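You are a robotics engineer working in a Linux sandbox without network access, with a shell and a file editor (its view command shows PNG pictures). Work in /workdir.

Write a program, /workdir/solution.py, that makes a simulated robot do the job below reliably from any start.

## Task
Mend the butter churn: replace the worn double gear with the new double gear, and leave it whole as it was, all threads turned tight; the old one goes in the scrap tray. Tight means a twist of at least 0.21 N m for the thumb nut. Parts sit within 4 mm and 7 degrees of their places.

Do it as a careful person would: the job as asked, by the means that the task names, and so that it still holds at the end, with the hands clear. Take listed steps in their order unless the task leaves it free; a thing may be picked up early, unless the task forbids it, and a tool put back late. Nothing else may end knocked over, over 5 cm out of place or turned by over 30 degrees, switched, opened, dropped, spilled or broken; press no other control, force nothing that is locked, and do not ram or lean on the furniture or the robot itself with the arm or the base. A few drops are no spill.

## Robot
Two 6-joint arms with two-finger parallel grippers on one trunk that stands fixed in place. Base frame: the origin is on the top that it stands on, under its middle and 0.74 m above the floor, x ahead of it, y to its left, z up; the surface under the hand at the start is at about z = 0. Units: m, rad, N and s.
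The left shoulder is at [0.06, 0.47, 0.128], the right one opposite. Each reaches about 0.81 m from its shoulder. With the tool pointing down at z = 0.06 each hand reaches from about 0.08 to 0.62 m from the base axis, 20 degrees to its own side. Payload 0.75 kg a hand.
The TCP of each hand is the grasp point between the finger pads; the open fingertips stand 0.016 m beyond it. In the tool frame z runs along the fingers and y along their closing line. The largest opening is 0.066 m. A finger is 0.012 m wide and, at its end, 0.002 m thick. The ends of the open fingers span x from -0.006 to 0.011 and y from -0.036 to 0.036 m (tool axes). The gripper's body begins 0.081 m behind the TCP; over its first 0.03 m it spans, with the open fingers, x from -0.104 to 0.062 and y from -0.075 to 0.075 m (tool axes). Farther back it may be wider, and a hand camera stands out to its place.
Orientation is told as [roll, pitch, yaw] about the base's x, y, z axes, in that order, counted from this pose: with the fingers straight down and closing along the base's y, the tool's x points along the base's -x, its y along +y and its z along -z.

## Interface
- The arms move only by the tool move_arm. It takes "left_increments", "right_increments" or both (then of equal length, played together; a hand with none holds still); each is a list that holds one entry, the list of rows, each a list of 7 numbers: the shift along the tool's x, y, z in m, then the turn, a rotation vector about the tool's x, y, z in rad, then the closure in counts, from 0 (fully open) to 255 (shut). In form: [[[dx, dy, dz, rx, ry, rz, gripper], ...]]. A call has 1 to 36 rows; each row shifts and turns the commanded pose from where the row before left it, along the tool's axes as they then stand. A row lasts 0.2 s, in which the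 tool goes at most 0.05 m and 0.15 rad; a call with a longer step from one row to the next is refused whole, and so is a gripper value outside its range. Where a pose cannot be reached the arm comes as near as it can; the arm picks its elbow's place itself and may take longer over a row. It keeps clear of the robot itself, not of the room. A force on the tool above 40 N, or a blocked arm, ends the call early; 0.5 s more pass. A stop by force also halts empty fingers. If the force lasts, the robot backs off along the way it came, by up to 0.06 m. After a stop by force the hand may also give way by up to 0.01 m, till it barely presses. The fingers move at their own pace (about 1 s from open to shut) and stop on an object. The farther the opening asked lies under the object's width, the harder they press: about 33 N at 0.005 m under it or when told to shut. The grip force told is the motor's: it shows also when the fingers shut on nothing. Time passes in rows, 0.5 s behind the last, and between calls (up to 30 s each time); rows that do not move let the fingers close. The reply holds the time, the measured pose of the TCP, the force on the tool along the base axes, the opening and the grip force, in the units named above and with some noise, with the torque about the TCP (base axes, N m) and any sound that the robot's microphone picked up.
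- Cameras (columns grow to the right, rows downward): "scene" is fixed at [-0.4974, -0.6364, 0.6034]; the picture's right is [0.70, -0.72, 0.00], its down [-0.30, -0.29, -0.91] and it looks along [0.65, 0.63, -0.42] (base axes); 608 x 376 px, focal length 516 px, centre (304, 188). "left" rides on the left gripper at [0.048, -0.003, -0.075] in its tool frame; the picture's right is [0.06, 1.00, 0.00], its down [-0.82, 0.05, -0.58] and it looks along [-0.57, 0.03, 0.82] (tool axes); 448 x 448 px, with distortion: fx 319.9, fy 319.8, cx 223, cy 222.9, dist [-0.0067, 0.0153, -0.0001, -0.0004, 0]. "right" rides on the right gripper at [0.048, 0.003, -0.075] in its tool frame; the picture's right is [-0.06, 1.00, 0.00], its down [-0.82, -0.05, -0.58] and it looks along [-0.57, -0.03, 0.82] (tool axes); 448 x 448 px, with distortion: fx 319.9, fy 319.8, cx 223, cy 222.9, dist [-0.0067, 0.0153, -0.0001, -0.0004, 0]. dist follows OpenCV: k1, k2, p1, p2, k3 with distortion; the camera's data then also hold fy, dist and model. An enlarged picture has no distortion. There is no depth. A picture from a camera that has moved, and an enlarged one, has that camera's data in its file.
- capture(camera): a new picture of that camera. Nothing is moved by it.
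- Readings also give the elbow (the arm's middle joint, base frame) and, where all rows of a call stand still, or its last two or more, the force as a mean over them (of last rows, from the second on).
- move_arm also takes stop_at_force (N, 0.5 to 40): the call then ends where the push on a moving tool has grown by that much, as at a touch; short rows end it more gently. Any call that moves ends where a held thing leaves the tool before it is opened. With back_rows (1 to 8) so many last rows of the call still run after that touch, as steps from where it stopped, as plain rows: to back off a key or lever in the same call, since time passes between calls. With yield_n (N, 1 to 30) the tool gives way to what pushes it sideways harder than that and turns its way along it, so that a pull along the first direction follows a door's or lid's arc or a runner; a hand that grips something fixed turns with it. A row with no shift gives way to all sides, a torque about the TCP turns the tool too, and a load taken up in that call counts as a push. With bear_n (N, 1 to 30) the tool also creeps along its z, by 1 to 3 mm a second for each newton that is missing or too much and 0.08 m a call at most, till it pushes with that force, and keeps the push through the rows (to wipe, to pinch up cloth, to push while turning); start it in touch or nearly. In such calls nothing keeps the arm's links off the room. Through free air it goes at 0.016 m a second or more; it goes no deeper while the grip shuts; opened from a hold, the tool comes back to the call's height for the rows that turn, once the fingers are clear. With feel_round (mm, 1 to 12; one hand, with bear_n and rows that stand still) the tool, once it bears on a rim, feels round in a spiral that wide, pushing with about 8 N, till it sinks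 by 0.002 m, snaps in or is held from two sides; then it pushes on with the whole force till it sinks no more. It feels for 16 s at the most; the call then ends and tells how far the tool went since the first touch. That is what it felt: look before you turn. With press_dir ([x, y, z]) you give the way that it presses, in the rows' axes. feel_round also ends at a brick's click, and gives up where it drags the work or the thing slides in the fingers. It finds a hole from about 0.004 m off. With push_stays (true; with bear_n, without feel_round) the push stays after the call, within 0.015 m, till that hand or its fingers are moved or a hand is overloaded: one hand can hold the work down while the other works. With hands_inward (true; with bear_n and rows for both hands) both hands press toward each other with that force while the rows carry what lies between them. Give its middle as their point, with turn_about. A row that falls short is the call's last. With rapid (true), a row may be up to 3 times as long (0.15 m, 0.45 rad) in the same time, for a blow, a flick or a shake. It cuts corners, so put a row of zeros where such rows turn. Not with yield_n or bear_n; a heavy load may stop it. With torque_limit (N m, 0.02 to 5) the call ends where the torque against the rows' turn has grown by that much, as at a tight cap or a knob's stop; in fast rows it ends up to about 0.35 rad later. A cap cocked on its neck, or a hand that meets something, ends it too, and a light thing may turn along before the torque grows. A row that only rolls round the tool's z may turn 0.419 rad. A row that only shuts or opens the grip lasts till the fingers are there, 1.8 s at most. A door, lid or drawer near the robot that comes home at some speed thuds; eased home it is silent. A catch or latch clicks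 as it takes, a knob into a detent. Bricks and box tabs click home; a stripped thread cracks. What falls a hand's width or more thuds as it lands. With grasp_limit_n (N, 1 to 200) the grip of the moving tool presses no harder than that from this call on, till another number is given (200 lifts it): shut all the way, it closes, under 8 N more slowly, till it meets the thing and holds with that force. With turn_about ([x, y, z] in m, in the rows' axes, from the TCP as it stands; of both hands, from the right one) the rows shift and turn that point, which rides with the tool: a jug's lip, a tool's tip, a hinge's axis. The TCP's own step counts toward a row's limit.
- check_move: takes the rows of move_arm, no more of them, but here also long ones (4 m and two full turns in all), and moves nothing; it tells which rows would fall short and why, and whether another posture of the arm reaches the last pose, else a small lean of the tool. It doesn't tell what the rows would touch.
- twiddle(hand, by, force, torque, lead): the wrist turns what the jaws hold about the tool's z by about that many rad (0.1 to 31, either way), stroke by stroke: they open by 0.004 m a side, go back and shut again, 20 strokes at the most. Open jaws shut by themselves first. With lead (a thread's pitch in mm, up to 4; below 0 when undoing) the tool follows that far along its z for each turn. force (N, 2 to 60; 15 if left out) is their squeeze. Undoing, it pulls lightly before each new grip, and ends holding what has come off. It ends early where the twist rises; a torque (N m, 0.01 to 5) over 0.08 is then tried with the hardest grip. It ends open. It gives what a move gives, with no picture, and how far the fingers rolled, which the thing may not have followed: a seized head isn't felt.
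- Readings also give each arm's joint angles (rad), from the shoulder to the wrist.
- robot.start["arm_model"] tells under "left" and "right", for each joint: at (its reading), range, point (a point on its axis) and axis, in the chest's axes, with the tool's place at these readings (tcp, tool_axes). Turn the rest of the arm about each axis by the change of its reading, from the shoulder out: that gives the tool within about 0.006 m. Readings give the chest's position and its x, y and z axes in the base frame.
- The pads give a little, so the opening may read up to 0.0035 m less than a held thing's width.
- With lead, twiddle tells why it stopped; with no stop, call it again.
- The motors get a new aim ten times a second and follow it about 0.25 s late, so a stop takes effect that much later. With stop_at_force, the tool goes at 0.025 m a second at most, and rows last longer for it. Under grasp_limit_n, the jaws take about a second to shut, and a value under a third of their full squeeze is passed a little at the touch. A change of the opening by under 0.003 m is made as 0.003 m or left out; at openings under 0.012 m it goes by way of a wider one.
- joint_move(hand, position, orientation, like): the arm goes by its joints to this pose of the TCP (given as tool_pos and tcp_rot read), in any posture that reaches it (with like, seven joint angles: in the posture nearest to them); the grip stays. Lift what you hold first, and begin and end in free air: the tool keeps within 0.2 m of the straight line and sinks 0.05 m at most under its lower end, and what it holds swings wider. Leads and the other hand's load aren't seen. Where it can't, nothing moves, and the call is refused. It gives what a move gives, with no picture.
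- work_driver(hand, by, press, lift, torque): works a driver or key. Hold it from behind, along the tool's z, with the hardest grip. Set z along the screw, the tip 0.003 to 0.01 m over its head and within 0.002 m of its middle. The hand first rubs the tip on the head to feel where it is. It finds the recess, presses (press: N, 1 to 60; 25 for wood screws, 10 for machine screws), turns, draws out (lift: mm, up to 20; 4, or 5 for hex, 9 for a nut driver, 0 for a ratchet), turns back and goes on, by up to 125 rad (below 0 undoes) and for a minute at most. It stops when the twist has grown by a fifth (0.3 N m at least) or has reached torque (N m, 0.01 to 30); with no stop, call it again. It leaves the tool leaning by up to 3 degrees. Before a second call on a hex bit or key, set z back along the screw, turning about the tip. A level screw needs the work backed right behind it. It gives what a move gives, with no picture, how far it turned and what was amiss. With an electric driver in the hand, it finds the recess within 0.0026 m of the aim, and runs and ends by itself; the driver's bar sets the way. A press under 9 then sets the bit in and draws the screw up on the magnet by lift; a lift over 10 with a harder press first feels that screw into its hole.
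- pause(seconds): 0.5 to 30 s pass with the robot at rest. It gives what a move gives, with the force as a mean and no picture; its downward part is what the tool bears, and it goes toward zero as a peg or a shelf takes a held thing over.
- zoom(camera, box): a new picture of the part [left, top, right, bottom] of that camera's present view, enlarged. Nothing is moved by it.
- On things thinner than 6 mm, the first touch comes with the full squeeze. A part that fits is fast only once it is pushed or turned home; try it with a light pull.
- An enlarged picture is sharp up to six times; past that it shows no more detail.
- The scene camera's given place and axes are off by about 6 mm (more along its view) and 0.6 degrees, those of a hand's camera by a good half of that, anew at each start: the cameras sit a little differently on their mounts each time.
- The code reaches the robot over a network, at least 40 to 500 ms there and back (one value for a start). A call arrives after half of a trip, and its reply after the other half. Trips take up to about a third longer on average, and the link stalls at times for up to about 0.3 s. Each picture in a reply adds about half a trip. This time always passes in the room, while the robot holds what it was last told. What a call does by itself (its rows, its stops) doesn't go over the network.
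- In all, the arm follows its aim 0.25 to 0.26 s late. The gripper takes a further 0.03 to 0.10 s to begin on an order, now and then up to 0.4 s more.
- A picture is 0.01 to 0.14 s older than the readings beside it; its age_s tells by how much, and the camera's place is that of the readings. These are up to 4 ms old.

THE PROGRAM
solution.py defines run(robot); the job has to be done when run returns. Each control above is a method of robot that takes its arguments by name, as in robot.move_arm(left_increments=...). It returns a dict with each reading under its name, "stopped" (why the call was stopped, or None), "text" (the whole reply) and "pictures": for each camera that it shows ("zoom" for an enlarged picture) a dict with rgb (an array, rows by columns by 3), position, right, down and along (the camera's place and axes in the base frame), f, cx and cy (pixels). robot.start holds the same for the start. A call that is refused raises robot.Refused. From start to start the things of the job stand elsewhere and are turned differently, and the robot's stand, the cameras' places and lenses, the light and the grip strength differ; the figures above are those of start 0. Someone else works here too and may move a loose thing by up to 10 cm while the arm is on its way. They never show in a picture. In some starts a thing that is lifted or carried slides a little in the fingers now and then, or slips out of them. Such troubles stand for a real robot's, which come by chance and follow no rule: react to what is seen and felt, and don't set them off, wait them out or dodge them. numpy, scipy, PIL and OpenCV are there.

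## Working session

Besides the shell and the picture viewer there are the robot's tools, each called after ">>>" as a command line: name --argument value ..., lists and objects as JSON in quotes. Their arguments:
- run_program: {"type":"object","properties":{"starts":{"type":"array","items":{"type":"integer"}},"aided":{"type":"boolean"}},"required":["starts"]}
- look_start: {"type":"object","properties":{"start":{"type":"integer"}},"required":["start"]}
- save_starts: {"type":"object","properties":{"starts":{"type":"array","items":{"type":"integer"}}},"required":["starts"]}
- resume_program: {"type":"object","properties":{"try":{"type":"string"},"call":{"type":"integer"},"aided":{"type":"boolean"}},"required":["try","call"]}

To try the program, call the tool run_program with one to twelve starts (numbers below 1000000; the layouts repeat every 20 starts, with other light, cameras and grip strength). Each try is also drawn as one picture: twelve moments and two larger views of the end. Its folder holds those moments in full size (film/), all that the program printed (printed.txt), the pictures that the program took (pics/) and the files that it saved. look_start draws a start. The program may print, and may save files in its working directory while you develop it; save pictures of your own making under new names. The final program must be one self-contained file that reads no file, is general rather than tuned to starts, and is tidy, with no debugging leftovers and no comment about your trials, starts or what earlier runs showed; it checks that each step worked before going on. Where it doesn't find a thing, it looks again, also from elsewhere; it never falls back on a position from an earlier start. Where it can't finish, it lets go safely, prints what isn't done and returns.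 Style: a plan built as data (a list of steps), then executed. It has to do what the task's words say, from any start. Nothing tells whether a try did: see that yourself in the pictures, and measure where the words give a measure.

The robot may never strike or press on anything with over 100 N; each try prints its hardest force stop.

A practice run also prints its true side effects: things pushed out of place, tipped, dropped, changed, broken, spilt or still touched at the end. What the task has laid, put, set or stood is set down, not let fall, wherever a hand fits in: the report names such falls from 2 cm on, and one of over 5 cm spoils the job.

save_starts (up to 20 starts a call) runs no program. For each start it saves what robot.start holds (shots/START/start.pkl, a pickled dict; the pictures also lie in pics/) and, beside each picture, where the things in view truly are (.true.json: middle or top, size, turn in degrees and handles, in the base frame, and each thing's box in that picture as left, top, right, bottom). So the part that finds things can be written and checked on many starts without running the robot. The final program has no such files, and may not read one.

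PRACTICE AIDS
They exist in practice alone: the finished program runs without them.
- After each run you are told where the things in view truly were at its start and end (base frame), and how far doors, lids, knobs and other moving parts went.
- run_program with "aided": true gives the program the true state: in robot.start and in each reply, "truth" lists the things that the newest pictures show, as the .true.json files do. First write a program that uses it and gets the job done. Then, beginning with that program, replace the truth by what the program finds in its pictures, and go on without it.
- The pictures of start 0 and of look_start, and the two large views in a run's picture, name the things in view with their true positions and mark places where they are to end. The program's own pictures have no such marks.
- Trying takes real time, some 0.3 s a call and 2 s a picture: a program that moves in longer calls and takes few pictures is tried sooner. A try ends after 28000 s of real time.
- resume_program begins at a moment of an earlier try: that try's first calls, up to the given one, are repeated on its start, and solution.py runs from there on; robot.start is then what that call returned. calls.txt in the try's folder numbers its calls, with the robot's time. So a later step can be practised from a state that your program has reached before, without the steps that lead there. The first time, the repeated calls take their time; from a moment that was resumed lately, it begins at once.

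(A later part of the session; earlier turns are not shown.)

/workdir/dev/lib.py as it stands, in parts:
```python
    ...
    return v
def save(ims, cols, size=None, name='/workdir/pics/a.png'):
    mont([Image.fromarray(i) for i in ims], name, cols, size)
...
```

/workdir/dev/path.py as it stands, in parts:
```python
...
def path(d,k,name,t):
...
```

>>> run_program --starts '[200,201,202,203,204,205,210,211,215,216,217,219]'

```text
start 200: the program ran to its end; ended at 1106 s after 559 calls; force stops 0; side effects: none; picture: runs/043_start200/film.png
truly, at the start (base frame, m): churn frame middle [0.046, -0.198, 0.096], turned -58.0 degrees; churn jar middle [0.046, -0.198, 0.078], turned -58.0 degrees; churn paddle middle [0.046, -0.198, 0.094], turned -58.0 degrees; gear plate middle [0.046, -0.198, 0.148], turned -58.0 degrees; new double gear middle [0.123, -0.028, 0.011], turned 51.0 degrees; crank gear middle [0.046, -0.198, 0.183], turned -58.0 degrees; gear bridge middle [0.046, -0.198, 0.16], turned -58.0 degrees; crank collar middle [0.046, -0.198, 0.183], turned -58.0 degrees; churn crank middle [0.05, -0.196, 0.208], turned -58.0 degrees; crank cap middle [0.046, -0.198, 0.211], turned -58.0 degrees; thumb nut middle [0.008, -0.137, 0.186], turned -58.0 degrees; thumb nut middle [0.084, -0.259, 0.186], turned -58.0 degrees; worn double gear middle [0.018, -0.215, 0.153], turned -58.0 degrees; door gable middle [0.33, 0.525, 0.073], turned 90.0 degrees; window gable middle [0.27, 0.525, 0.073], turned 90.0 degrees; gingerbread wall middle [0.39, 0.525, 0.045], turned 90.0 degrees
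truly, at the end (base frame, m): churn frame middle [0.048, -0.199, 0.096], turned -59.0 degrees; churn jar middle [0.048, -0.199, 0.078], turned -59.0 degrees; churn paddle middle [0.048, -0.199, 0.094], turned -59.0 degrees; gear plate middle [0.048, -0.199, 0.148], turned -59.0 degrees; new double gear middle [0.02, -0.216, 0.153], turned 120.0 degrees; crank gear middle [0.048, -0.199, 0.183], turned -59.0 degrees; gear bridge middle [0.047, -0.199, 0.16], turned -59.0 degrees; crank collar middle [0.048, -0.199, 0.182], turned -89.0 degrees; churn crank middle [0.051, -0.197, 0.208], turned -60.0 degrees; crank cap middle [0.048, -0.199, 0.21], turned -31.0 degrees; thumb nut middle [0.011, -0.137, 0.185], turned 155.0 degrees; thumb nut middle [0.084, -0.261, 0.185], turned 54.0 degrees; window gable middle [0.27, 0.525, 0.073], turned 90.0 degrees; door gable middle [0.33, 0.525, 0.073], turned 90.0 degrees; gingerbread wall middle [0.39, 0.525, 0.045], turned 90.0 degrees; biscuit rack middle [0.36, 0.525, 0.011], turned 90.0 degrees

start 201: the program ran to its end; ended at 1272 s after 669 calls; force stops 0; side effects: none; picture: runs/043_start201/film.png
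truly, at the start (base frame, m): churn frame middle [0.181, -0.143, 0.096], turned -122.0 degrees; churn jar middle [0.181, -0.143, 0.078], turned -122.0 degrees; churn paddle middle [0.181, -0.143, 0.094], turned -122.0 degrees; gear plate middle [0.181, -0.143, 0.148], turned -122.0 degrees; new double gear middle [0.153, 0.102, 0.011], turned -78.0 degrees; crank gear middle [0.181, -0.143, 0.183], turned -122.0 degrees; gear bridge middle [0.181, -0.143, 0.16], turned -122.0 degrees; crank collar middle [0.181, -0.143, 0.183], turned -122.0 degrees; churn crank middle [0.184, -0.146, 0.208], turned -122.0 degrees; crank cap middle [0.181, -0.143, 0.211], turned -122.0 degrees; thumb nut middle [0.218, -0.082, 0.186], turned -122.0 degrees; thumb nut middle [0.143, -0.204, 0.186], turned -122.0 degrees; worn double gear middle [0.153, -0.126, 0.153], turned -122.0 degrees; window gable middle [0.32, 0.575, 0.073], turned 90.0 degrees; door gable middle [0.38, 0.575, 0.073], turned 90.0 degrees; leaflet middle [0.443, -0.294, 0.133], turned -99.0 degrees
truly, at the end (base frame, m): churn frame middle [0.18, -0.143, 0.096], turned -122.0 degrees; churn jar middle [0.18, -0.143, 0.078], turned -122.0 degrees; churn paddle middle [0.18, -0.143, 0.094], turned -122.0 degrees; gear plate middle [0.18, -0.143, 0.148], turned -122.0 degrees; new double gear middle [0.152, -0.126, 0.153], turned -122.0 degrees; crank gear middle [0.18, -0.143, 0.183], turned -121.0 degrees; gear bridge middle [0.18, -0.143, 0.16], turned -122.0 degrees; crank collar middle [0.18, -0.143, 0.182], turned -135.0 degrees; churn crank middle [0.184, -0.145, 0.208], turned -121.0 degrees; crank cap middle [0.181, -0.143, 0.21], turned 150.0 degrees; thumb nut middle [0.218, -0.082, 0.185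], turned 96.0 degrees; thumb nut middle [0.142, -0.205, 0.185], turned 152.0 degrees; worn double gear middle [0.309, 0.088, 0.015], turned -165.0 degrees; window gable middle [0.32, 0.575, 0.073], turned 90.0 degrees; door gable middle [0.38, 0.575, 0.073], turned 90.0 degrees; leaflet middle [0.443, -0.294, 0.133], turned -99.0 degrees
fit crank: the part slipped out of the right hand

start 202: the program ran to its end; ended at 1146 s after 621 calls; force stops 0; side effects: none; picture: runs/043_start202/film.png
truly, at the start (base frame, m): churn frame middle [0.204, -0.103, 0.096], turned -101.0 degrees; churn jar middle [0.204, -0.103, 0.078], turned -101.0 degrees; churn paddle middle [0.204, -0.103, 0.094], turned -101.0 degrees; gear plate middle [0.204, -0.103, 0.148], turned -101.0 degrees; new double gear middle [0.271, 0.092, 0.011], turned -134.0 degrees; crank gear middle [0.204, -0.103, 0.183], turned -101.0 degrees; gear bridge middle [0.204, -0.103, 0.16], turned -101.0 degrees; crank collar middle [0.204, -0.103, 0.183], turned -101.0 degrees; churn crank middle [0.209, -0.104, 0.208], turned -101.0 degrees; crank cap middle [0.204, -0.103, 0.211], turned -101.0 degrees; thumb nut middle [0.217, -0.032, 0.186], turned -101.0 degrees; thumb nut middle [0.191, -0.174, 0.186], turned -101.0 degrees; worn double gear middle [0.172, -0.097, 0.153], turned -101.0 degrees; churn scrap top [0.151, 0.22, 0.004], turned -56.0 degrees; leaflet middle [0.428, -0.292, 0.133], turned -89.0 degrees; window gable middle [0.32, 0.575, 0.073], turned 90.0 degrees
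truly, at the end (base frame, m): churn frame middle [0.206, -0.105, 0.096], turned -102.0 degrees; churn jar middle [0.206, -0.105, 0.078], turned -102.0 degrees; churn paddle middle [0.206, -0.105, 0.094], turned -102.0 degrees; gear plate middle [0.205, -0.105, 0.148], turned -102.0 degrees; new double gear middle [0.173, -0.099, 0.153], turned -100.0 degrees; crank gear middle [0.205, -0.105, 0.183], turned -103.0 degrees; gear bridge middle [0.205, -0.106, 0.16], turned -102.0 degrees; crank collar middle [0.205, -0.105, 0.182], turned -134.0 degrees; churn crank middle [0.209, -0.106, 0.208], turned -103.0 degrees; crank cap middle [0.205, -0.105, 0.21], turned -42.0 degrees; thumb nut middle [0.22, -0.035, 0.185], turned 50.0 degrees; thumb nut middle [0.191, -0.175, 0.185], turned -164.0 degrees; worn double gear middle [0.151, 0.222, 0.015], turned -137.0 degrees; churn scrap top [0.151, 0.22, 0.004], turned -56.0 degrees; window gable middle [0.32, 0.575, 0.073], turned 90.0 degrees; door gable middle [0.38, 0.575, 0.073], turned 90.0 degrees

start 203: the program ran to its end; ended at 1085 s after 564 calls; force stops 0; side effects: none; picture: runs/043_start203/film.png
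truly, at the start (base frame, m): churn frame middle [0.128, -0.23, 0.096], turned -29.0 degrees; churn jar middle [0.128, -0.23, 0.078], turned -29.0 degrees; churn paddle middle [0.128, -0.23, 0.094], turned -29.0 degrees; gear plate middle [0.128, -0.23, 0.148], turned -29.0 degrees; new double gear middle [0.296, 0.005, 0.011], turned -115.0 degrees; crank gear middle [0.128, -0.23, 0.183], turned -29.0 degrees; gear bridge middle [0.128, -0.23, 0.16], turned -29.0 degrees; churn crank middle [0.13, -0.226, 0.208], turned -29.0 degrees; crank cap middle [0.128, -0.23, 0.211], turned -29.0 degrees; thumb nut middle [0.065, -0.196, 0.186], turned -29.0 degrees; thumb nut middle [0.191, -0.265, 0.186], turned -29.0 degrees; worn double gear middle [0.112, -0.259, 0.153], turned -29.0 degrees; churn scrap top [0.171, 0.128, 0.004], turned -117.0 degrees; window gable middle [0.32, 0.575, 0.073], turned 90.0 degrees; door gable middle [0.38, 0.575, 0.073], turned 90.0 degrees; leaflet middle [0.45, -0.275, 0.133], turned -99.0 degrees
truly, at the end (base frame, m): churn frame middle [0.127, -0.232, 0.096], turned -29.0 degrees; churn jar middle [0.127, -0.232, 0.078], turned -29.0 degrees; churn paddle middle [0.127, -0.233, 0.094], turned -30.0 degrees; gear plate middle [0.127, -0.233, 0.148], turned -29.0 degrees; new double gear middle [0.111, -0.261, 0.153], turned -102.0 degrees; crank gear middle [0.127, -0.232, 0.183], turned -30.0 degrees; gear bridge middle [0.127, -0.233, 0.16], turned -30.0 degrees; crank collar middle [0.126, -0.232, 0.182], turned -29.0 degrees; churn crank middle [0.129, -0.229, 0.208], turned -30.0 degrees; crank cap middle [0.127, -0.233, 0.21], turned -29.0 degrees; thumb nut middle [0.064, -0.197, 0.185], turned -103.0 degrees;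 thumb nut middle [0.19, -0.268, 0.185], turned -56.0 degrees; worn double gear middle [0.172, 0.131, 0.015], turned 153.0 degrees; churn scrap top [0.171, 0.128, 0.004], turned -117.0 degrees; window gable middle [0.32, 0.575, 0.073], turned 90.0 degrees; door gable middle [0.38, 0.575, 0.073], turned 90.0 degrees

start 204: the program ran to its end; ended at 1043 s after 554 calls; force stops 0; side effects: none; picture: runs/043_start204/film.png
truly, at the start (base frame, m): churn frame middle [0.027, -0.202, 0.096], turned -74.0 degrees; churn jar middle [0.027, -0.202, 0.078], turned -74.0 degrees; churn paddle middle [0.027, -0.202, 0.094], turned -74.0 degrees; gear plate middle [0.027, -0.202, 0.148], turned -74.0 degrees; new double gear middle [0.166, 0.026, 0.011], turned -160.0 degrees; crank gear middle [0.027, -0.202, 0.183], turned -74.0 degrees; gear bridge middle [0.027, -0.202, 0.16], turned -74.0 degrees; crank collar middle [0.027, -0.202, 0.183], turned -74.0 degrees; churn crank middle [0.031, -0.2, 0.208], turned -74.0 degrees; crank cap middle [0.027, -0.202, 0.211], turned -74.0 degrees; thumb nut middle [0.007, -0.132, 0.186], turned -74.0 degrees; thumb nut middle [0.047, -0.271, 0.186], turned -74.0 degrees; worn double gear middle [-0.005, -0.211, 0.153], turned -74.0 degrees; churn scrap top [0.289, 0.086, 0.004], turned 81.0 degrees; door gable middle [0.33, 0.525, 0.073], turned 90.0 degrees; window gable middle [0.27, 0.525, 0.073], turned 90.0 degrees
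truly, at the end (base frame, m): churn frame middle [0.027, -0.202, 0.096], turned -74.0 degrees; churn jar middle [0.027, -0.202, 0.078], turned -74.0 degrees; churn paddle middle [0.027, -0.202, 0.094], turned -74.0 degrees; gear plate middle [0.027, -0.202, 0.148], turned -74.0 degrees; new double gear middle [-0.004, -0.212, 0.153], turned -147.0 degrees; crank gear middle [0.027, -0.202, 0.183], turned -74.0 degrees; gear bridge middle [0.027, -0.203, 0.16], turned -74.0 degrees; crank collar middle [0.027, -0.203, 0.182], turned -74.0 degrees; churn crank middle [0.032, -0.202, 0.208], turned -74.0 degrees; crank cap middle [0.027, -0.203, 0.21], turned -14.0 degrees; thumb nut middle [0.008, -0.133, 0.185], turned 116.0 degrees; thumb nut middle [0.047, -0.272, 0.185], turned 131.0 degrees; worn double gear middle [0.289, 0.087, 0.015], turned 171.0 degrees; churn scrap top [0.289, 0.086, 0.004], turned 81.0 degrees; window gable middle [0.27, 0.525, 0.073], turned 90.0 degrees; door gable middle [0.33, 0.525, 0.073], turned 90.0 degrees

start 205: the program ran to its end; ended at 1383 s after 613 calls; force stops 0; side effects: none; picture: runs/043_start205/film.png
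truly, at the start (base frame, m): churn frame middle [0.053, -0.173, 0.096], turned -82.0 degrees; churn jar middle [0.053, -0.173, 0.078], turned -82.0 degrees; gear plate middle [0.053, -0.173, 0.148], turned -82.0 degrees; new double gear middle [0.15, 0.097, 0.011], turned 165.0 degrees; crank gear middle [0.053, -0.173, 0.183], turned -82.0 degrees; gear bridge middle [0.053, -0.173, 0.16], turned -82.0 degrees; crank collar middle [0.053, -0.173, 0.183], turned -82.0 degrees; churn crank middle [0.057, -0.172, 0.208], turned -82.0 degrees; crank cap middle [0.053, -0.173, 0.211], turned -82.0 degrees; thumb nut middle [0.063, -0.244, 0.186], turned -82.0 degrees; worn double gear middle [0.021, -0.177, 0.153], turned -82.0 degrees; churn scrap top [0.252, 0.194, 0.004], turned 82.0 degrees; leaflet middle [0.297, -0.26, 0.133], turned -85.0 degrees; window gable middle [0.32, 0.575, 0.073], turned 90.0 degrees; door gable middle [0.38, 0.575, 0.073], turned 90.0 degrees; gingerbread wall middle [0.44, 0.575, 0.045], turned 90.0 degrees
truly, at the end (base frame, m): churn frame middle [0.051, -0.172, 0.096], turned -83.0 degrees; churn jar middle [0.051, -0.172, 0.078], turned -83.0 degrees; gear plate middle [0.051, -0.172, 0.148], turned -82.0 degrees; new double gear middle [0.019, -0.176, 0.153], turned -47.0 degrees; crank gear middle [0.051, -0.172, 0.183], turned -82.0 degrees; gear bridge middle [0.051, -0.173, 0.16], turned -83.0 degrees; crank collar middle [0.051, -0.172, 0.182], turned -83.0 degrees; churn crank middle [0.056, -0.171, 0.208], turned -82.0 degrees; crank cap middle [0.051, -0.173, 0.21], turned -142.0 degrees; thumb nut middle [0.061, -0.243, 0.185], turned 157.0 degrees; worn double gear middle [0.252, 0.195, 0.015], turned -143.0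 degrees; churn scrap top [0.252, 0.194, 0.004], turned 82.0 degrees; window gable middle [0.32, 0.575, 0.073], turned 90.0 degrees; door gable middle [0.38, 0.575, 0.073], turned 90.0 degrees; leaflet middle [0.297, -0.26, 0.133], turned -85.0 degrees; gingerbread wall middle [0.44, 0.575, 0.045], turned 90.0 degrees

start 210: the program ran to its end; ended at 1309 s after 561 calls; force stops 0; side effects: none; picture: runs/043_start210/film.png
truly, at the start (base frame, m): churn frame middle [0.143, -0.241, 0.096], turned -132.0 degrees; churn jar middle [0.143, -0.241, 0.078], turned -132.0 degrees; churn paddle middle [0.143, -0.241, 0.094], turned -132.0 degrees; gear plate middle [0.143, -0.241, 0.148], turned -132.0 degrees; new double gear middle [0.213, -0.001, 0.011], turned -13.0 degrees; crank gear middle [0.143, -0.241, 0.183], turned -132.0 degrees; gear bridge middle [0.143, -0.241, 0.16], turned -132.0 degrees; churn crank middle [0.147, -0.244, 0.208], turned -132.0 degrees; crank cap middle [0.143, -0.241, 0.211], turned -132.0 degrees; thumb nut middle [0.192, -0.187, 0.186], turned -132.0 degrees; thumb nut middle [0.095, -0.294, 0.186], turned -132.0 degrees; worn double gear middle [0.119, -0.219, 0.153], turned -132.0 degrees; churn scrap top [0.112, 0.21, 0.004], turned 141.0 degrees; leaflet middle [0.398, -0.276, 0.133], turned -91.0 degrees; window gable middle [0.32, 0.575, 0.073], turned 90.0 degrees; door gable middle [0.38, 0.575, 0.073], turned 90.0 degrees
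truly, at the end (base frame, m): churn frame middle [0.141, -0.241, 0.096], turned -131.0 degrees; churn jar middle [0.141, -0.241, 0.078], turned -131.0 degrees; churn paddle middle [0.141, -0.241, 0.094], turned -131.0 degrees; gear plate middle [0.141, -0.241, 0.148], turned -131.0 degrees; new double gear middle [0.116, -0.22, 0.153], turned 49.0 degrees; crank gear middle [0.141, -0.242, 0.183], turned -131.0 degrees; gear bridge middle [0.141, -0.241, 0.16], turned -130.0 degrees; churn crank middle [0.144, -0.245, 0.208], turned -131.0 degrees; crank cap middle [0.141, -0.242, 0.21], turned -160.0 degrees; thumb nut middle [0.188, -0.186, 0.185], turned 140.0 degrees; thumb nut middle [0.094, -0.295, 0.185], turned 119.0 degrees; worn double gear middle [0.113, 0.21, 0.015], turned -129.0 degrees; churn scrap top [0.112, 0.21, 0.004], turned 141.0 degrees; window gable middle [0.32, 0.575, 0.073], turned 90.0 degrees; door gable middle [0.38, 0.575, 0.073], turned 90.0 degrees; leaflet middle [0.398, -0.276, 0.133], turned -91.0 degrees

start 211: the program ran to its end; ended at 2092 s after 855 calls; force stops 0; side effects: none; picture: runs/043_start211/film.png
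truly, at the start (base frame, m): churn frame middle [0.154, -0.033, 0.096], turned -89.0 degrees; churn jar middle [0.154, -0.033, 0.078], turned -89.0 degrees; churn paddle middle [0.154, -0.033, 0.094], turned -89.0 degrees; gear plate middle [0.154, -0.033, 0.148], turned -89.0 degrees; small gear middle [0.154, -0.033, 0.148], turned -89.0 degrees; new double gear middle [0.173, 0.126, 0.011], turned -125.0 degrees; crank gear middle [0.154, -0.033, 0.183], turned -89.0 degrees; gear bridge middle [0.154, -0.033, 0.16], turned -89.0 degrees; crank collar middle [0.154, -0.033, 0.183], turned -89.0 degrees; churn crank middle [0.159, -0.033, 0.208], turned -89.0 degrees; crank cap middle [0.154, -0.033, 0.211], turned -89.0 degrees; thumb nut middle [0.153, 0.039, 0.186], turned -89.0 degrees; thumb nut middle [0.156, -0.105, 0.186], turned -89.0 degrees; worn double gear middle [0.122, -0.033, 0.153], turned -89.0 degrees; churn scrap top [0.008, 0.164, 0.004], turned -119.0 degrees; window gable middle [0.32, 0.575, 0.073], turned 90.0 degrees
truly, at the end (base frame, m): churn frame middle [0.156, -0.033, 0.096], turned -89.0 degrees; churn jar middle [0.156, -0.033, 0.078], turned -89.0 degrees; churn paddle middle [0.156, -0.033, 0.094], turned -83.0 degrees; gear plate middle [0.156, -0.034, 0.148], turned -89.0 degrees; small gear middle [0.156, -0.034, 0.148], turned -83.0 degrees; new double gear middle [0.123, -0.034, 0.153], turned -167.0 degrees; crank gear middle [0.156, -0.033, 0.183], turned -89.0 degrees; gear bridge middle [0.156, -0.034, 0.16], turned -90.0 degrees; crank collar middle [0.156, -0.033, 0.182], turned -59.0 degrees; churn crank middle [0.161, -0.033, 0.208], turned -89.0 degrees; crank cap middle [0.156, -0.032, 0.21], turned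 -59.0 degrees; thumb nut middle [0.155, 0.039, 0.185], turned 144.0 degrees; thumb nut middle [0.156, -0.105, 0.185], turned 64.0 degrees; worn double gear middle [0.009, 0.163, 0.015], turned -119.0 degrees; churn scrap top [0.008, 0.164, 0.004], turned -119.0 degrees; window gable middle [0.32, 0.575, 0.073], turned 90.0 degrees
fit bridge: the right hand was stopped on its way
fit bridge: the left hand was stopped on its way
fit bridge: the bridge is not brought to the churn

start 215: the program ran to its end; ended at 1387 s after 611 calls; force stops 0; side effects: none; picture: runs/043_start215/film.png
truly, at the start (base frame, m): churn frame middle [0.144, -0.185, 0.096], turned -46.0 degrees; churn jar middle [0.144, -0.185, 0.078], turned -46.0 degrees; churn paddle middle [0.144, -0.185, 0.094], turned -46.0 degrees; gear plate middle [0.144, -0.185, 0.148], turned -46.0 degrees; new double gear middle [0.125, 0.109, 0.011], turned 56.0 degrees; crank gear middle [0.144, -0.185, 0.183], turned -46.0 degrees; gear bridge middle [0.144, -0.185, 0.16], turned -46.0 degrees; crank collar middle [0.144, -0.185, 0.183], turned -46.0 degrees; churn crank middle [0.148, -0.182, 0.208], turned -46.0 degrees; crank cap middle [0.144, -0.185, 0.211], turned -46.0 degrees; thumb nut middle [0.095, -0.133, 0.186], turned -46.0 degrees; thumb nut middle [0.194, -0.237, 0.186], turned -46.0 degrees; worn double gear middle [0.121, -0.207, 0.153], turned -46.0 degrees; churn scrap top [0.11, 0.26, 0.004], turned -100.0 degrees; window gable middle [0.32, 0.575, 0.073], turned 90.0 degrees; door gable middle [0.38, 0.575, 0.073], turned 90.0 degrees
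truly, at the end (base frame, m): churn frame middle [0.144, -0.186, 0.096], turned -46.0 degrees; churn jar middle [0.144, -0.186, 0.078], turned -46.0 degrees; churn paddle middle [0.144, -0.186, 0.094], turned -46.0 degrees; gear plate middle [0.144, -0.186, 0.148], turned -46.0 degrees; new double gear middle [0.121, -0.209, 0.153], turned -120.0 degrees; crank gear middle [0.143, -0.186, 0.183], turned -44.0 degrees; gear bridge middle [0.143, -0.185, 0.16], turned -46.0 degrees; crank collar middle [0.143, -0.186, 0.182], turned -44.0 degrees; churn crank middle [0.147, -0.183, 0.208], turned -44.0 degrees; crank cap middle [0.143, -0.186, 0.21], turned -44.0 degrees; thumb nut middle [0.094, -0.134, 0.185], turned -167.0 degrees; thumb nut middle [0.194, -0.238, 0.185], turned -137.0 degrees; worn double gear middle [0.111, 0.261, 0.015], turned -144.0 degrees; churn scrap top [0.11, 0.26, 0.004], turned -100.0 degrees; window gable middle [0.32, 0.575, 0.073], turned 90.0 degrees; door gable middle [0.38, 0.575, 0.073], turned 90.0 degrees

start 216: the program ran to its end; ended at 1310 s after 657 calls; force stops 0; side effects: none; picture: runs/043_start216/film.png
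truly, at the start (base frame, m): churn frame middle [0.064, -0.24, 0.096], turned -73.0 degrees; churn jar middle [0.064, -0.24, 0.078], turned -73.0 degrees; churn paddle middle [0.064, -0.24, 0.094], turned -73.0 degrees; gear plate middle [0.064, -0.24, 0.148], turned -73.0 degrees; small gear middle [0.064, -0.24, 0.148], turned -73.0 degrees; new double gear middle [0.221, 0.149, 0.011], turned 24.0 degrees; crank gear middle [0.064, -0.24, 0.183], turned -73.0 degrees; gear bridge middle [0.064, -0.24, 0.16], turned -73.0 degrees; crank collar middle [0.064, -0.24, 0.183], turned -73.0 degrees; churn crank middle [0.068, -0.239, 0.208], turned -73.0 degrees; crank cap middle [0.064, -0.24, 0.211], turned -73.0 degrees; thumb nut middle [0.043, -0.172, 0.186], turned -73.0 degrees; thumb nut middle [0.085, -0.309, 0.186], turned -73.0 degrees; worn double gear middle [0.033, -0.25, 0.153], turned -73.0 degrees; churn scrap top [0.12, 0.11, 0.004], turned -83.0 degrees; window gable middle [0.32, 0.575, 0.073], turned 90.0 degrees
truly, at the end (base frame, m): churn frame middle [0.065, -0.241, 0.096], turned -72.0 degrees; churn jar middle [0.065, -0.241, 0.078], turned -72.0 degrees; churn paddle middle [0.065, -0.241, 0.094], turned -72.0 degrees; gear plate middle [0.065, -0.241, 0.148], turned -72.0 degrees; small gear middle [0.065, -0.241, 0.148], turned -73.0 degrees; new double gear middle [0.035, -0.252, 0.153], turned 72.0 degrees; crank gear middle [0.066, -0.241, 0.183], turned -71.0 degrees; gear bridge middle [0.065, -0.241, 0.16], turned -72.0 degrees; crank collar middle [0.065, -0.241, 0.182], turned -12.0 degrees; churn crank middle [0.069, -0.24, 0.208], turned -71.0 degrees; crank cap middle [0.065, -0.241, 0.21], turned -43.0 degrees; thumb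 nut middle [0.043, -0.172, 0.185], turned 137.0 degrees; thumb nut middle [0.087, -0.309, 0.185], turned -159.0 degrees; worn double gear middle [0.119, 0.11, 0.015], turned -127.0 degrees; churn scrap top [0.12, 0.11, 0.004], turned -83.0 degrees; leaflet middle [0.373, -0.212, 0.133], turned -71.0 degrees

start 217: the program ran to its end; ended at 1212 s after 579 calls; force stops 0; side effects: none; picture: runs/043_start217/film.png
truly, at the start (base frame, m): churn frame middle [0.112, -0.23, 0.096], turned -71.0 degrees; churn jar middle [0.112, -0.23, 0.078], turned -71.0 degrees; churn paddle middle [0.112, -0.23, 0.094], turned -71.0 degrees; gear plate middle [0.112, -0.23, 0.148], turned -71.0 degrees; new double gear middle [0.142, 0.153, 0.011], turned -140.0 degrees; crank gear middle [0.112, -0.23, 0.183], turned -71.0 degrees; gear bridge middle [0.112, -0.23, 0.16], turned -71.0 degrees; churn crank middle [0.116, -0.229, 0.208], turned -71.0 degrees; crank cap middle [0.112, -0.23, 0.211], turned -71.0 degrees; thumb nut middle [0.088, -0.162, 0.186], turned -71.0 degrees; thumb nut middle [0.136, -0.298, 0.186], turned -71.0 degrees; worn double gear middle [0.081, -0.241, 0.153], turned -71.0 degrees; churn scrap top [0.194, -0.016, 0.004], turned 149.0 degrees; window gable middle [0.32, 0.575, 0.073], turned 90.0 degrees; door gable middle [0.38, 0.575, 0.073], turned 90.0 degrees; leaflet middle [0.436, -0.205, 0.133], turned -99.0 degrees
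truly, at the end (base frame, m): churn frame middle [0.115, -0.232, 0.096], turned -73.0 degrees; churn jar middle [0.115, -0.232, 0.078], turned -73.0 degrees; churn paddle middle [0.115, -0.232, 0.094], turned -76.0 degrees; gear plate middle [0.115, -0.232, 0.148], turned -73.0 degrees; new double gear middle [0.084, -0.241, 0.153], turned -1.0 degrees; crank gear middle [0.115, -0.232, 0.183], turned -73.0 degrees; gear bridge middle [0.116, -0.233, 0.16], turned -73.0 degrees; churn crank middle [0.119, -0.231, 0.208], turned -73.0 degrees; crank cap middle [0.116, -0.232, 0.21], turned -44.0 degrees; thumb nut middle [0.094, -0.163, 0.185], turned -151.0 degrees; thumb nut middle [0.136, -0.301, 0.185], turned 107.0 degrees; worn double gear middle [0.194, -0.016, 0.015], turned -31.0 degrees; churn scrap top [0.194, -0.016, 0.004], turned 149.0 degrees; window gable middle [0.32, 0.575, 0.073], turned 90.0 degrees; door gable middle [0.38, 0.575, 0.073], turned 90.0 degrees; gingerbread wall middle [0.44, 0.575, 0.045], turned 90.0 degrees

start 219: the program ran to its end; ended at 1057 s after 559 calls; force stops 0; side effects: none; picture: runs/043_start219/film.png
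truly, at the start (base frame, m): churn frame middle [0.092, -0.194, 0.096], turned -115.0 degrees; churn jar middle [0.092, -0.194, 0.078], turned -115.0 degrees; churn paddle middle [0.092, -0.194, 0.094], turned -115.0 degrees; gear plate middle [0.092, -0.194, 0.148], turned -115.0 degrees; gear bridge middle [0.092, -0.194, 0.16], turned -115.0 degrees; churn crank middle [0.097, -0.196, 0.208], turned -115.0 degrees; crank cap middle [0.092, -0.194, 0.211], turned -115.0 degrees; thumb nut middle [0.122, -0.128, 0.186], turned -115.0 degrees; thumb nut middle [0.062, -0.259, 0.186], turned -115.0 degrees; worn double gear middle [0.063, -0.18, 0.153], turned -115.0 degrees; churn scrap top [0.088, 0.128, 0.004], turned -89.0 degrees; door gable middle [0.33, 0.525, 0.073], turned 90.0 degrees; window gable middle [0.27, 0.525, 0.073], turned 90.0 degrees; gingerbread wall middle [0.39, 0.525, 0.045], turned 90.0 degrees; gingerbread wall middle [0.45, 0.525, 0.045], turned 90.0 degrees; biscuit rack middle [0.36, 0.525, 0.011], turned 90.0 degrees
truly, at the end (base frame, m): churn frame middle [0.092, -0.194, 0.096], turned -115.0 degrees; churn jar middle [0.093, -0.194, 0.078], turned -115.0 degrees; churn paddle middle [0.093, -0.194, 0.094], turned -117.0 degrees; gear plate middle [0.093, -0.193, 0.148], turned -115.0 degrees; new double gear middle [0.063, -0.18, 0.153], turned -42.0 degrees; gear bridge middle [0.092, -0.193, 0.16], turned -115.0 degrees; churn crank middle [0.097, -0.196, 0.208], turned -115.0 degrees; crank cap middle [0.093, -0.194, 0.21], turned -145.0 degrees; thumb nut middle [0.123, -0.129, 0.185], turned 101.0 degrees; worn double gear middle [0.088, 0.131, 0.015], turned -135.0 degrees; churn scrap top [0.088, 0.128, 0.004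], turned -89.0 degrees; window gable middle [0.27, 0.525, 0.073], turned 90.0 degrees; door gable middle [0.33, 0.525, 0.073], turned 90.0 degrees; leaflet middle [0.424, -0.348, 0.133], turned -83.0 degrees; gingerbread wall middle [0.39, 0.525, 0.045], turned 90.0 degrees; biscuit rack middle [0.36, 0.525, 0.011], turned 90.0 degrees
```

```bash
cd /workdir && cat src/[a-z]_*.py | cmp - solution.py && ls runs/043_start211 runs/043_start211/film && ls runs/043_start211/pics | wc -l && head -c 1500 runs/043_start211/calls.txt && echo && grep -n twiddle runs/043_*/calls.txt | cut -c1-260 && cat runs/043_start211/printed.txt
```

```text
runs/043_start211:
calls.txt
film
film.png
pics
printed.txt
solution.py

runs/043_start211/film:
00_0s.png
01_62s.png
02_111s.png
03_189s.png
04_298s.png
05_457s.png
06_753s.png
07_939s.png
08_1170s.png
09_1453s.png
10_1787s.png
11_2092s.png
398
1 2.4 s move_arm
2 2.8 s capture
3 6.1 s move_arm
4 6.5 s capture
5 9.2 s move_arm
6 9.5 s capture
7 12.6 s move_arm
8 13.0 s capture
9 16.3 s move_arm
10 16.6 s capture
11 20.3 s move_arm
12 20.7 s capture
13 28.0 s move_arm
14 31.3 s move_arm
15 31.7 s capture
16 35.2 s move_arm
17 35.6 s capture
18 38.2 s move_arm
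19 38.6 s capture
20 41.9 s move_arm
21 42.3 s capture
22 45.4 s move_arm
23 45.7 s capture
24 49.4 s move_arm
25 49.8 s capture
26 62.1 s move_arm
27 62.4 s capture
28 67.5 s move_arm
29 67.9 s capture
30 74.8 s move_arm
31 75.2 s capture
32 79.6 s move_arm
33 80.0 s capture
34 86.7 s move_arm
35 92.5 s move_arm
36 92.8 s capture
37 97.9 s move_arm
38 98.3 s capture
39 105.0 s move_arm
40 105.4 s capture
41 110.5 s move_arm
42 110.9 s capture
43 116.3 s move_arm
44 116.7 s capture
45 122.1 s move_arm
46 122.5 s capture
47 130.1 s move_arm
48 130.4 s capture
49 138.7 s move_arm
50 139.0 s capture
51 150.0 s move_arm
52 156.8 s move_arm
53 157.1 s capture
54 158.8 s move_arm
55 160.7 s move_arm
56 162.0 s move_arm
57 163.5 s move_arm
58 164.8 s move_arm
59 166.2 s move_arm
60 168.1 s move_arm
61 174.0 s move_arm
62 174.3 s capture
63 176.4 s move_arm
64 179.2 s move_arm
65 180.5 s move_arm
66 182.4 s move_arm
67 182.8 s capture
68 188.8 s move_arm
69 189.2 s capture
70 190.8 s move_arm
71 193.7 s move_arm
72 195.0 s move_arm
73 196.4 s move_arm
74 199.2 s move_arm
75 204.4 s move_arm
76 204.8 s capture
77 206.9 s move_arm
78 210.0 s move_arm
79 211.3 s move_arm
80
runs/043_start200/calls.txt:422:422 870.4 s twiddle
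runs/043_start200/calls.txt:502:502 1010.9 s twiddle
runs/043_start201/calls.txt:469:469 873.6 s twiddle
runs/043_start201/calls.txt:550:550 1020.0 s twiddle
runs/043_start202/calls.txt:470:470 887.7 s twiddle
runs/043_start202/calls.txt:558:558 1039.0 s twiddle
runs/043_start203/calls.txt:429:429 863.2 s twiddle
runs/043_start203/calls.txt:504:504 992.2 s twiddle
runs/043_start204/calls.txt:417:417 805.7 s twiddle
runs/043_start204/calls.txt:490:490 939.6 s twiddle
runs/043_start205/calls.txt:449:449 1030.5 s twiddle
runs/043_start205/calls.txt:528:528 1191.0 s twiddle
runs/043_start210/calls.txt:419:419 1002.5 s twiddle
runs/043_start210/calls.txt:496:496 1174.9 s twiddle
runs/043_start211/calls.txt:689:689 1749.2 s twiddle
runs/043_start211/calls.txt:786:786 1947.5 s twiddle
runs/043_start215/calls.txt:458:458 1072.3 s twiddle
runs/043_start215/calls.txt:545:545 1255.1 s twiddle
runs/043_start216/calls.txt:496:496 982.9 s twiddle
runs/043_start216/calls.txt:563:563 1113.3 s twiddle
runs/043_start217/calls.txt:436:436 952.2 s twiddle
runs/043_start217/calls.txt:515:515 1098.7 s twiddle
runs/043_start219/calls.txt:411:411 809.7 s twiddle
runs/043_start219/calls.txt:493:493 947.6 s twiddle
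fit bridge: the right hand was stopped on its way
fit bridge: the left hand was stopped on its way
fit bridge: the bridge is not brought to the churn
```

View /workdir/runs/043_start211/film.png

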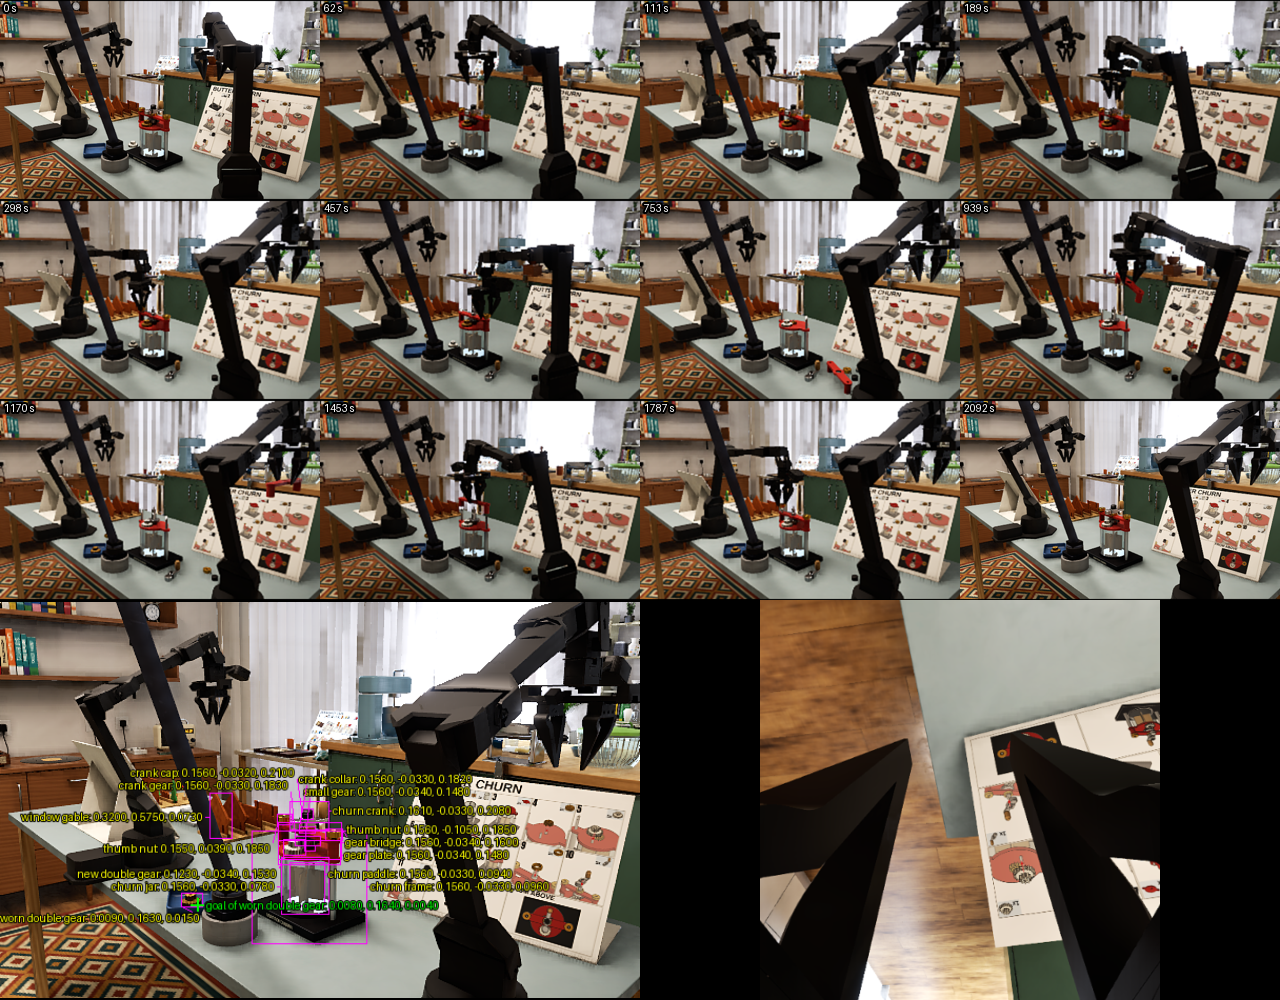

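```bash
cd /workdir && awk '$2>800 && $2<1520 && $4=="capture"{printf "%s@%d ", $1,$2}' runs/043_start211/calls.txt; echo; ls runs/043_start211/pics | sed -n '150,160p'; cat runs/043_start211/pics/$(ls runs/043_start211/pics | grep json | sed -n 80p) | head -c 900
```

```text
359@817 361@824 369@840 371@845 373@850 375@855 378@865 383@887 388@896 390@901 392@907 394@916 403@933 405@939 407@942 409@947 412@958 416@979 421@987 423@993 425@999 427@1008 437@1026 439@1031 441@1039 443@1045 445@1051 449@1066 451@1072 455@1085 457@1091 461@1110 463@1117 467@1134 469@1141 471@1145 473@1151 475@1159 477@1163 480@1177 483@1190 485@1198 487@1205 490@1219 492@1225 496@1242 498@1247 500@1252 502@1259 504@1266 506@1270 509@1284 511@1291 515@1308 517@1314 519@1319 521@1326 523@1333 525@1337 528@1348 530@1354 534@1367 536@1374 540@1392 542@1399 546@1416 548@1423 553@1432 555@1435 565@1453 567@1458 569@1462 571@1467 574@1477 576@1486 579@1499 581@1505 
365_left.png
376_left.json
376_left.png
380_right.json
380_right.png
390_right.json
390_right.png
393_right.json
393_right.png
409_right.json
409_right.png
{"position": [0.137, -0.0816, 0.318], "right": [-0.8547, 0.5182, 0.0295], "down": [0.4453, 0.7028, 0.5548], "along": [0.2668, 0.4873, -0.8315], "f": 319.9, "cx": 223.0, "cy": 222.9, "fy": 319.8, "dist": [-0.0067, 0.0153, -0.0001, -0.0004, 0], "model": "radial", "age_s": 0.019}
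```

```bash
cd /workdir && cat > dev/mont.py <<'E'
"""usage: mont.py rundir from_call to_call cols size : montage of a try's own pictures"""
import sys,glob,os,cv2,numpy as np
d,a,b,cols,size=sys.argv[1],*map(int,sys.argv[2:6])
fs=[f for f in sorted(glob.glob(d+'/pics/*.png')) if a<=int(os.path.basename(f).split('_')[0])<=b]
ims=[]
for f in fs:
    im=cv2.resize(cv2.imread(f),(size,size),interpolation=cv2.INTER_AREA); cv2.putText(im,os.path.basename(f)[:-4],(3,14),0,.5,(0,255,255),2); ims.append(im)
while len(ims)%cols: ims.append(np.zeros_like(ims[0]))
cv2.imwrite('/workdir/pics/a.png',np.vstack([np.hstack(ims[k:k+cols]) for k in range(0,len(ims),cols)])); print(len(fs),[os.path.basename(f)[:3] for f in fs])
E
ls runs/043_start211/pics/*.png | sed 's/.*\///; s/_right.png/r/; s/_left.png/l/' | tr '\n' ' '; python3 dev/mont.py runs/043_start211 370 520 6 300
```

```text
000l 000r 000_scene.png 002l 005l 007l 010l 012l 015l 019r 022r 024r 027r 029r 032r 035r 038r 041r 043r 049l 052l 055l 057l 060l 063l 066l 069l 073r 084r 090r 093r 101r 107r 109r 120r 125r 129l 135l 140l 149l 158l 168l 176l 184l 191l 199l 205l 208r 215r 222r 232r 239r 249r 257r 264r 273r 285r 290r 293r 301r 306r 308r 319r 324r 328l 337l 342l 345l 347l 349l 351l 353l 355l 362l 365l 376l 380r 390r 393r 409r 411r 419r 422r 424r 426r 429l 435r 440r 442r 444r 446r 455r 458r 460r 462r 465l 469r 474r 477r 479r 481r 491r 493r 495r 497r 500r 504l 506l 510r 512r 517l 519l 523r 525r 527r 529r 531r 533r 537l 540r 542r 544r 547l 549l 554r 556r 558r 560r 562r 564r 567l 569l 574r 576r 578r 580r 582r 584r 587l 589l 593r 595r 600l 602l 606r 608r 613r 615r 626r 628r 630r 632r 635l 637l 640r 642r 646l 649l 653r 655r 658r 671r 673r 682r 686r 696r 702r 710r 716r 722r 729r 738r 747r 756r 759l 766l 770l 780l 789l 798l 807l 814l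 824l 833l 839l 848l 855l 858r 864r 868r 877r 879r 887r 890r 899r 902r 909r 912r 921r 37 ['376', '380', '390', '393', '409', '411', '419', '422', '424', '426', '429', '435', '440', '442', '444', '446', '455', '458', '460', '462', '465', '469', '474', '477', '479', '481', '491', '493', '495', '497', '500', '504', '506', '510', '512', '517', '519']
```

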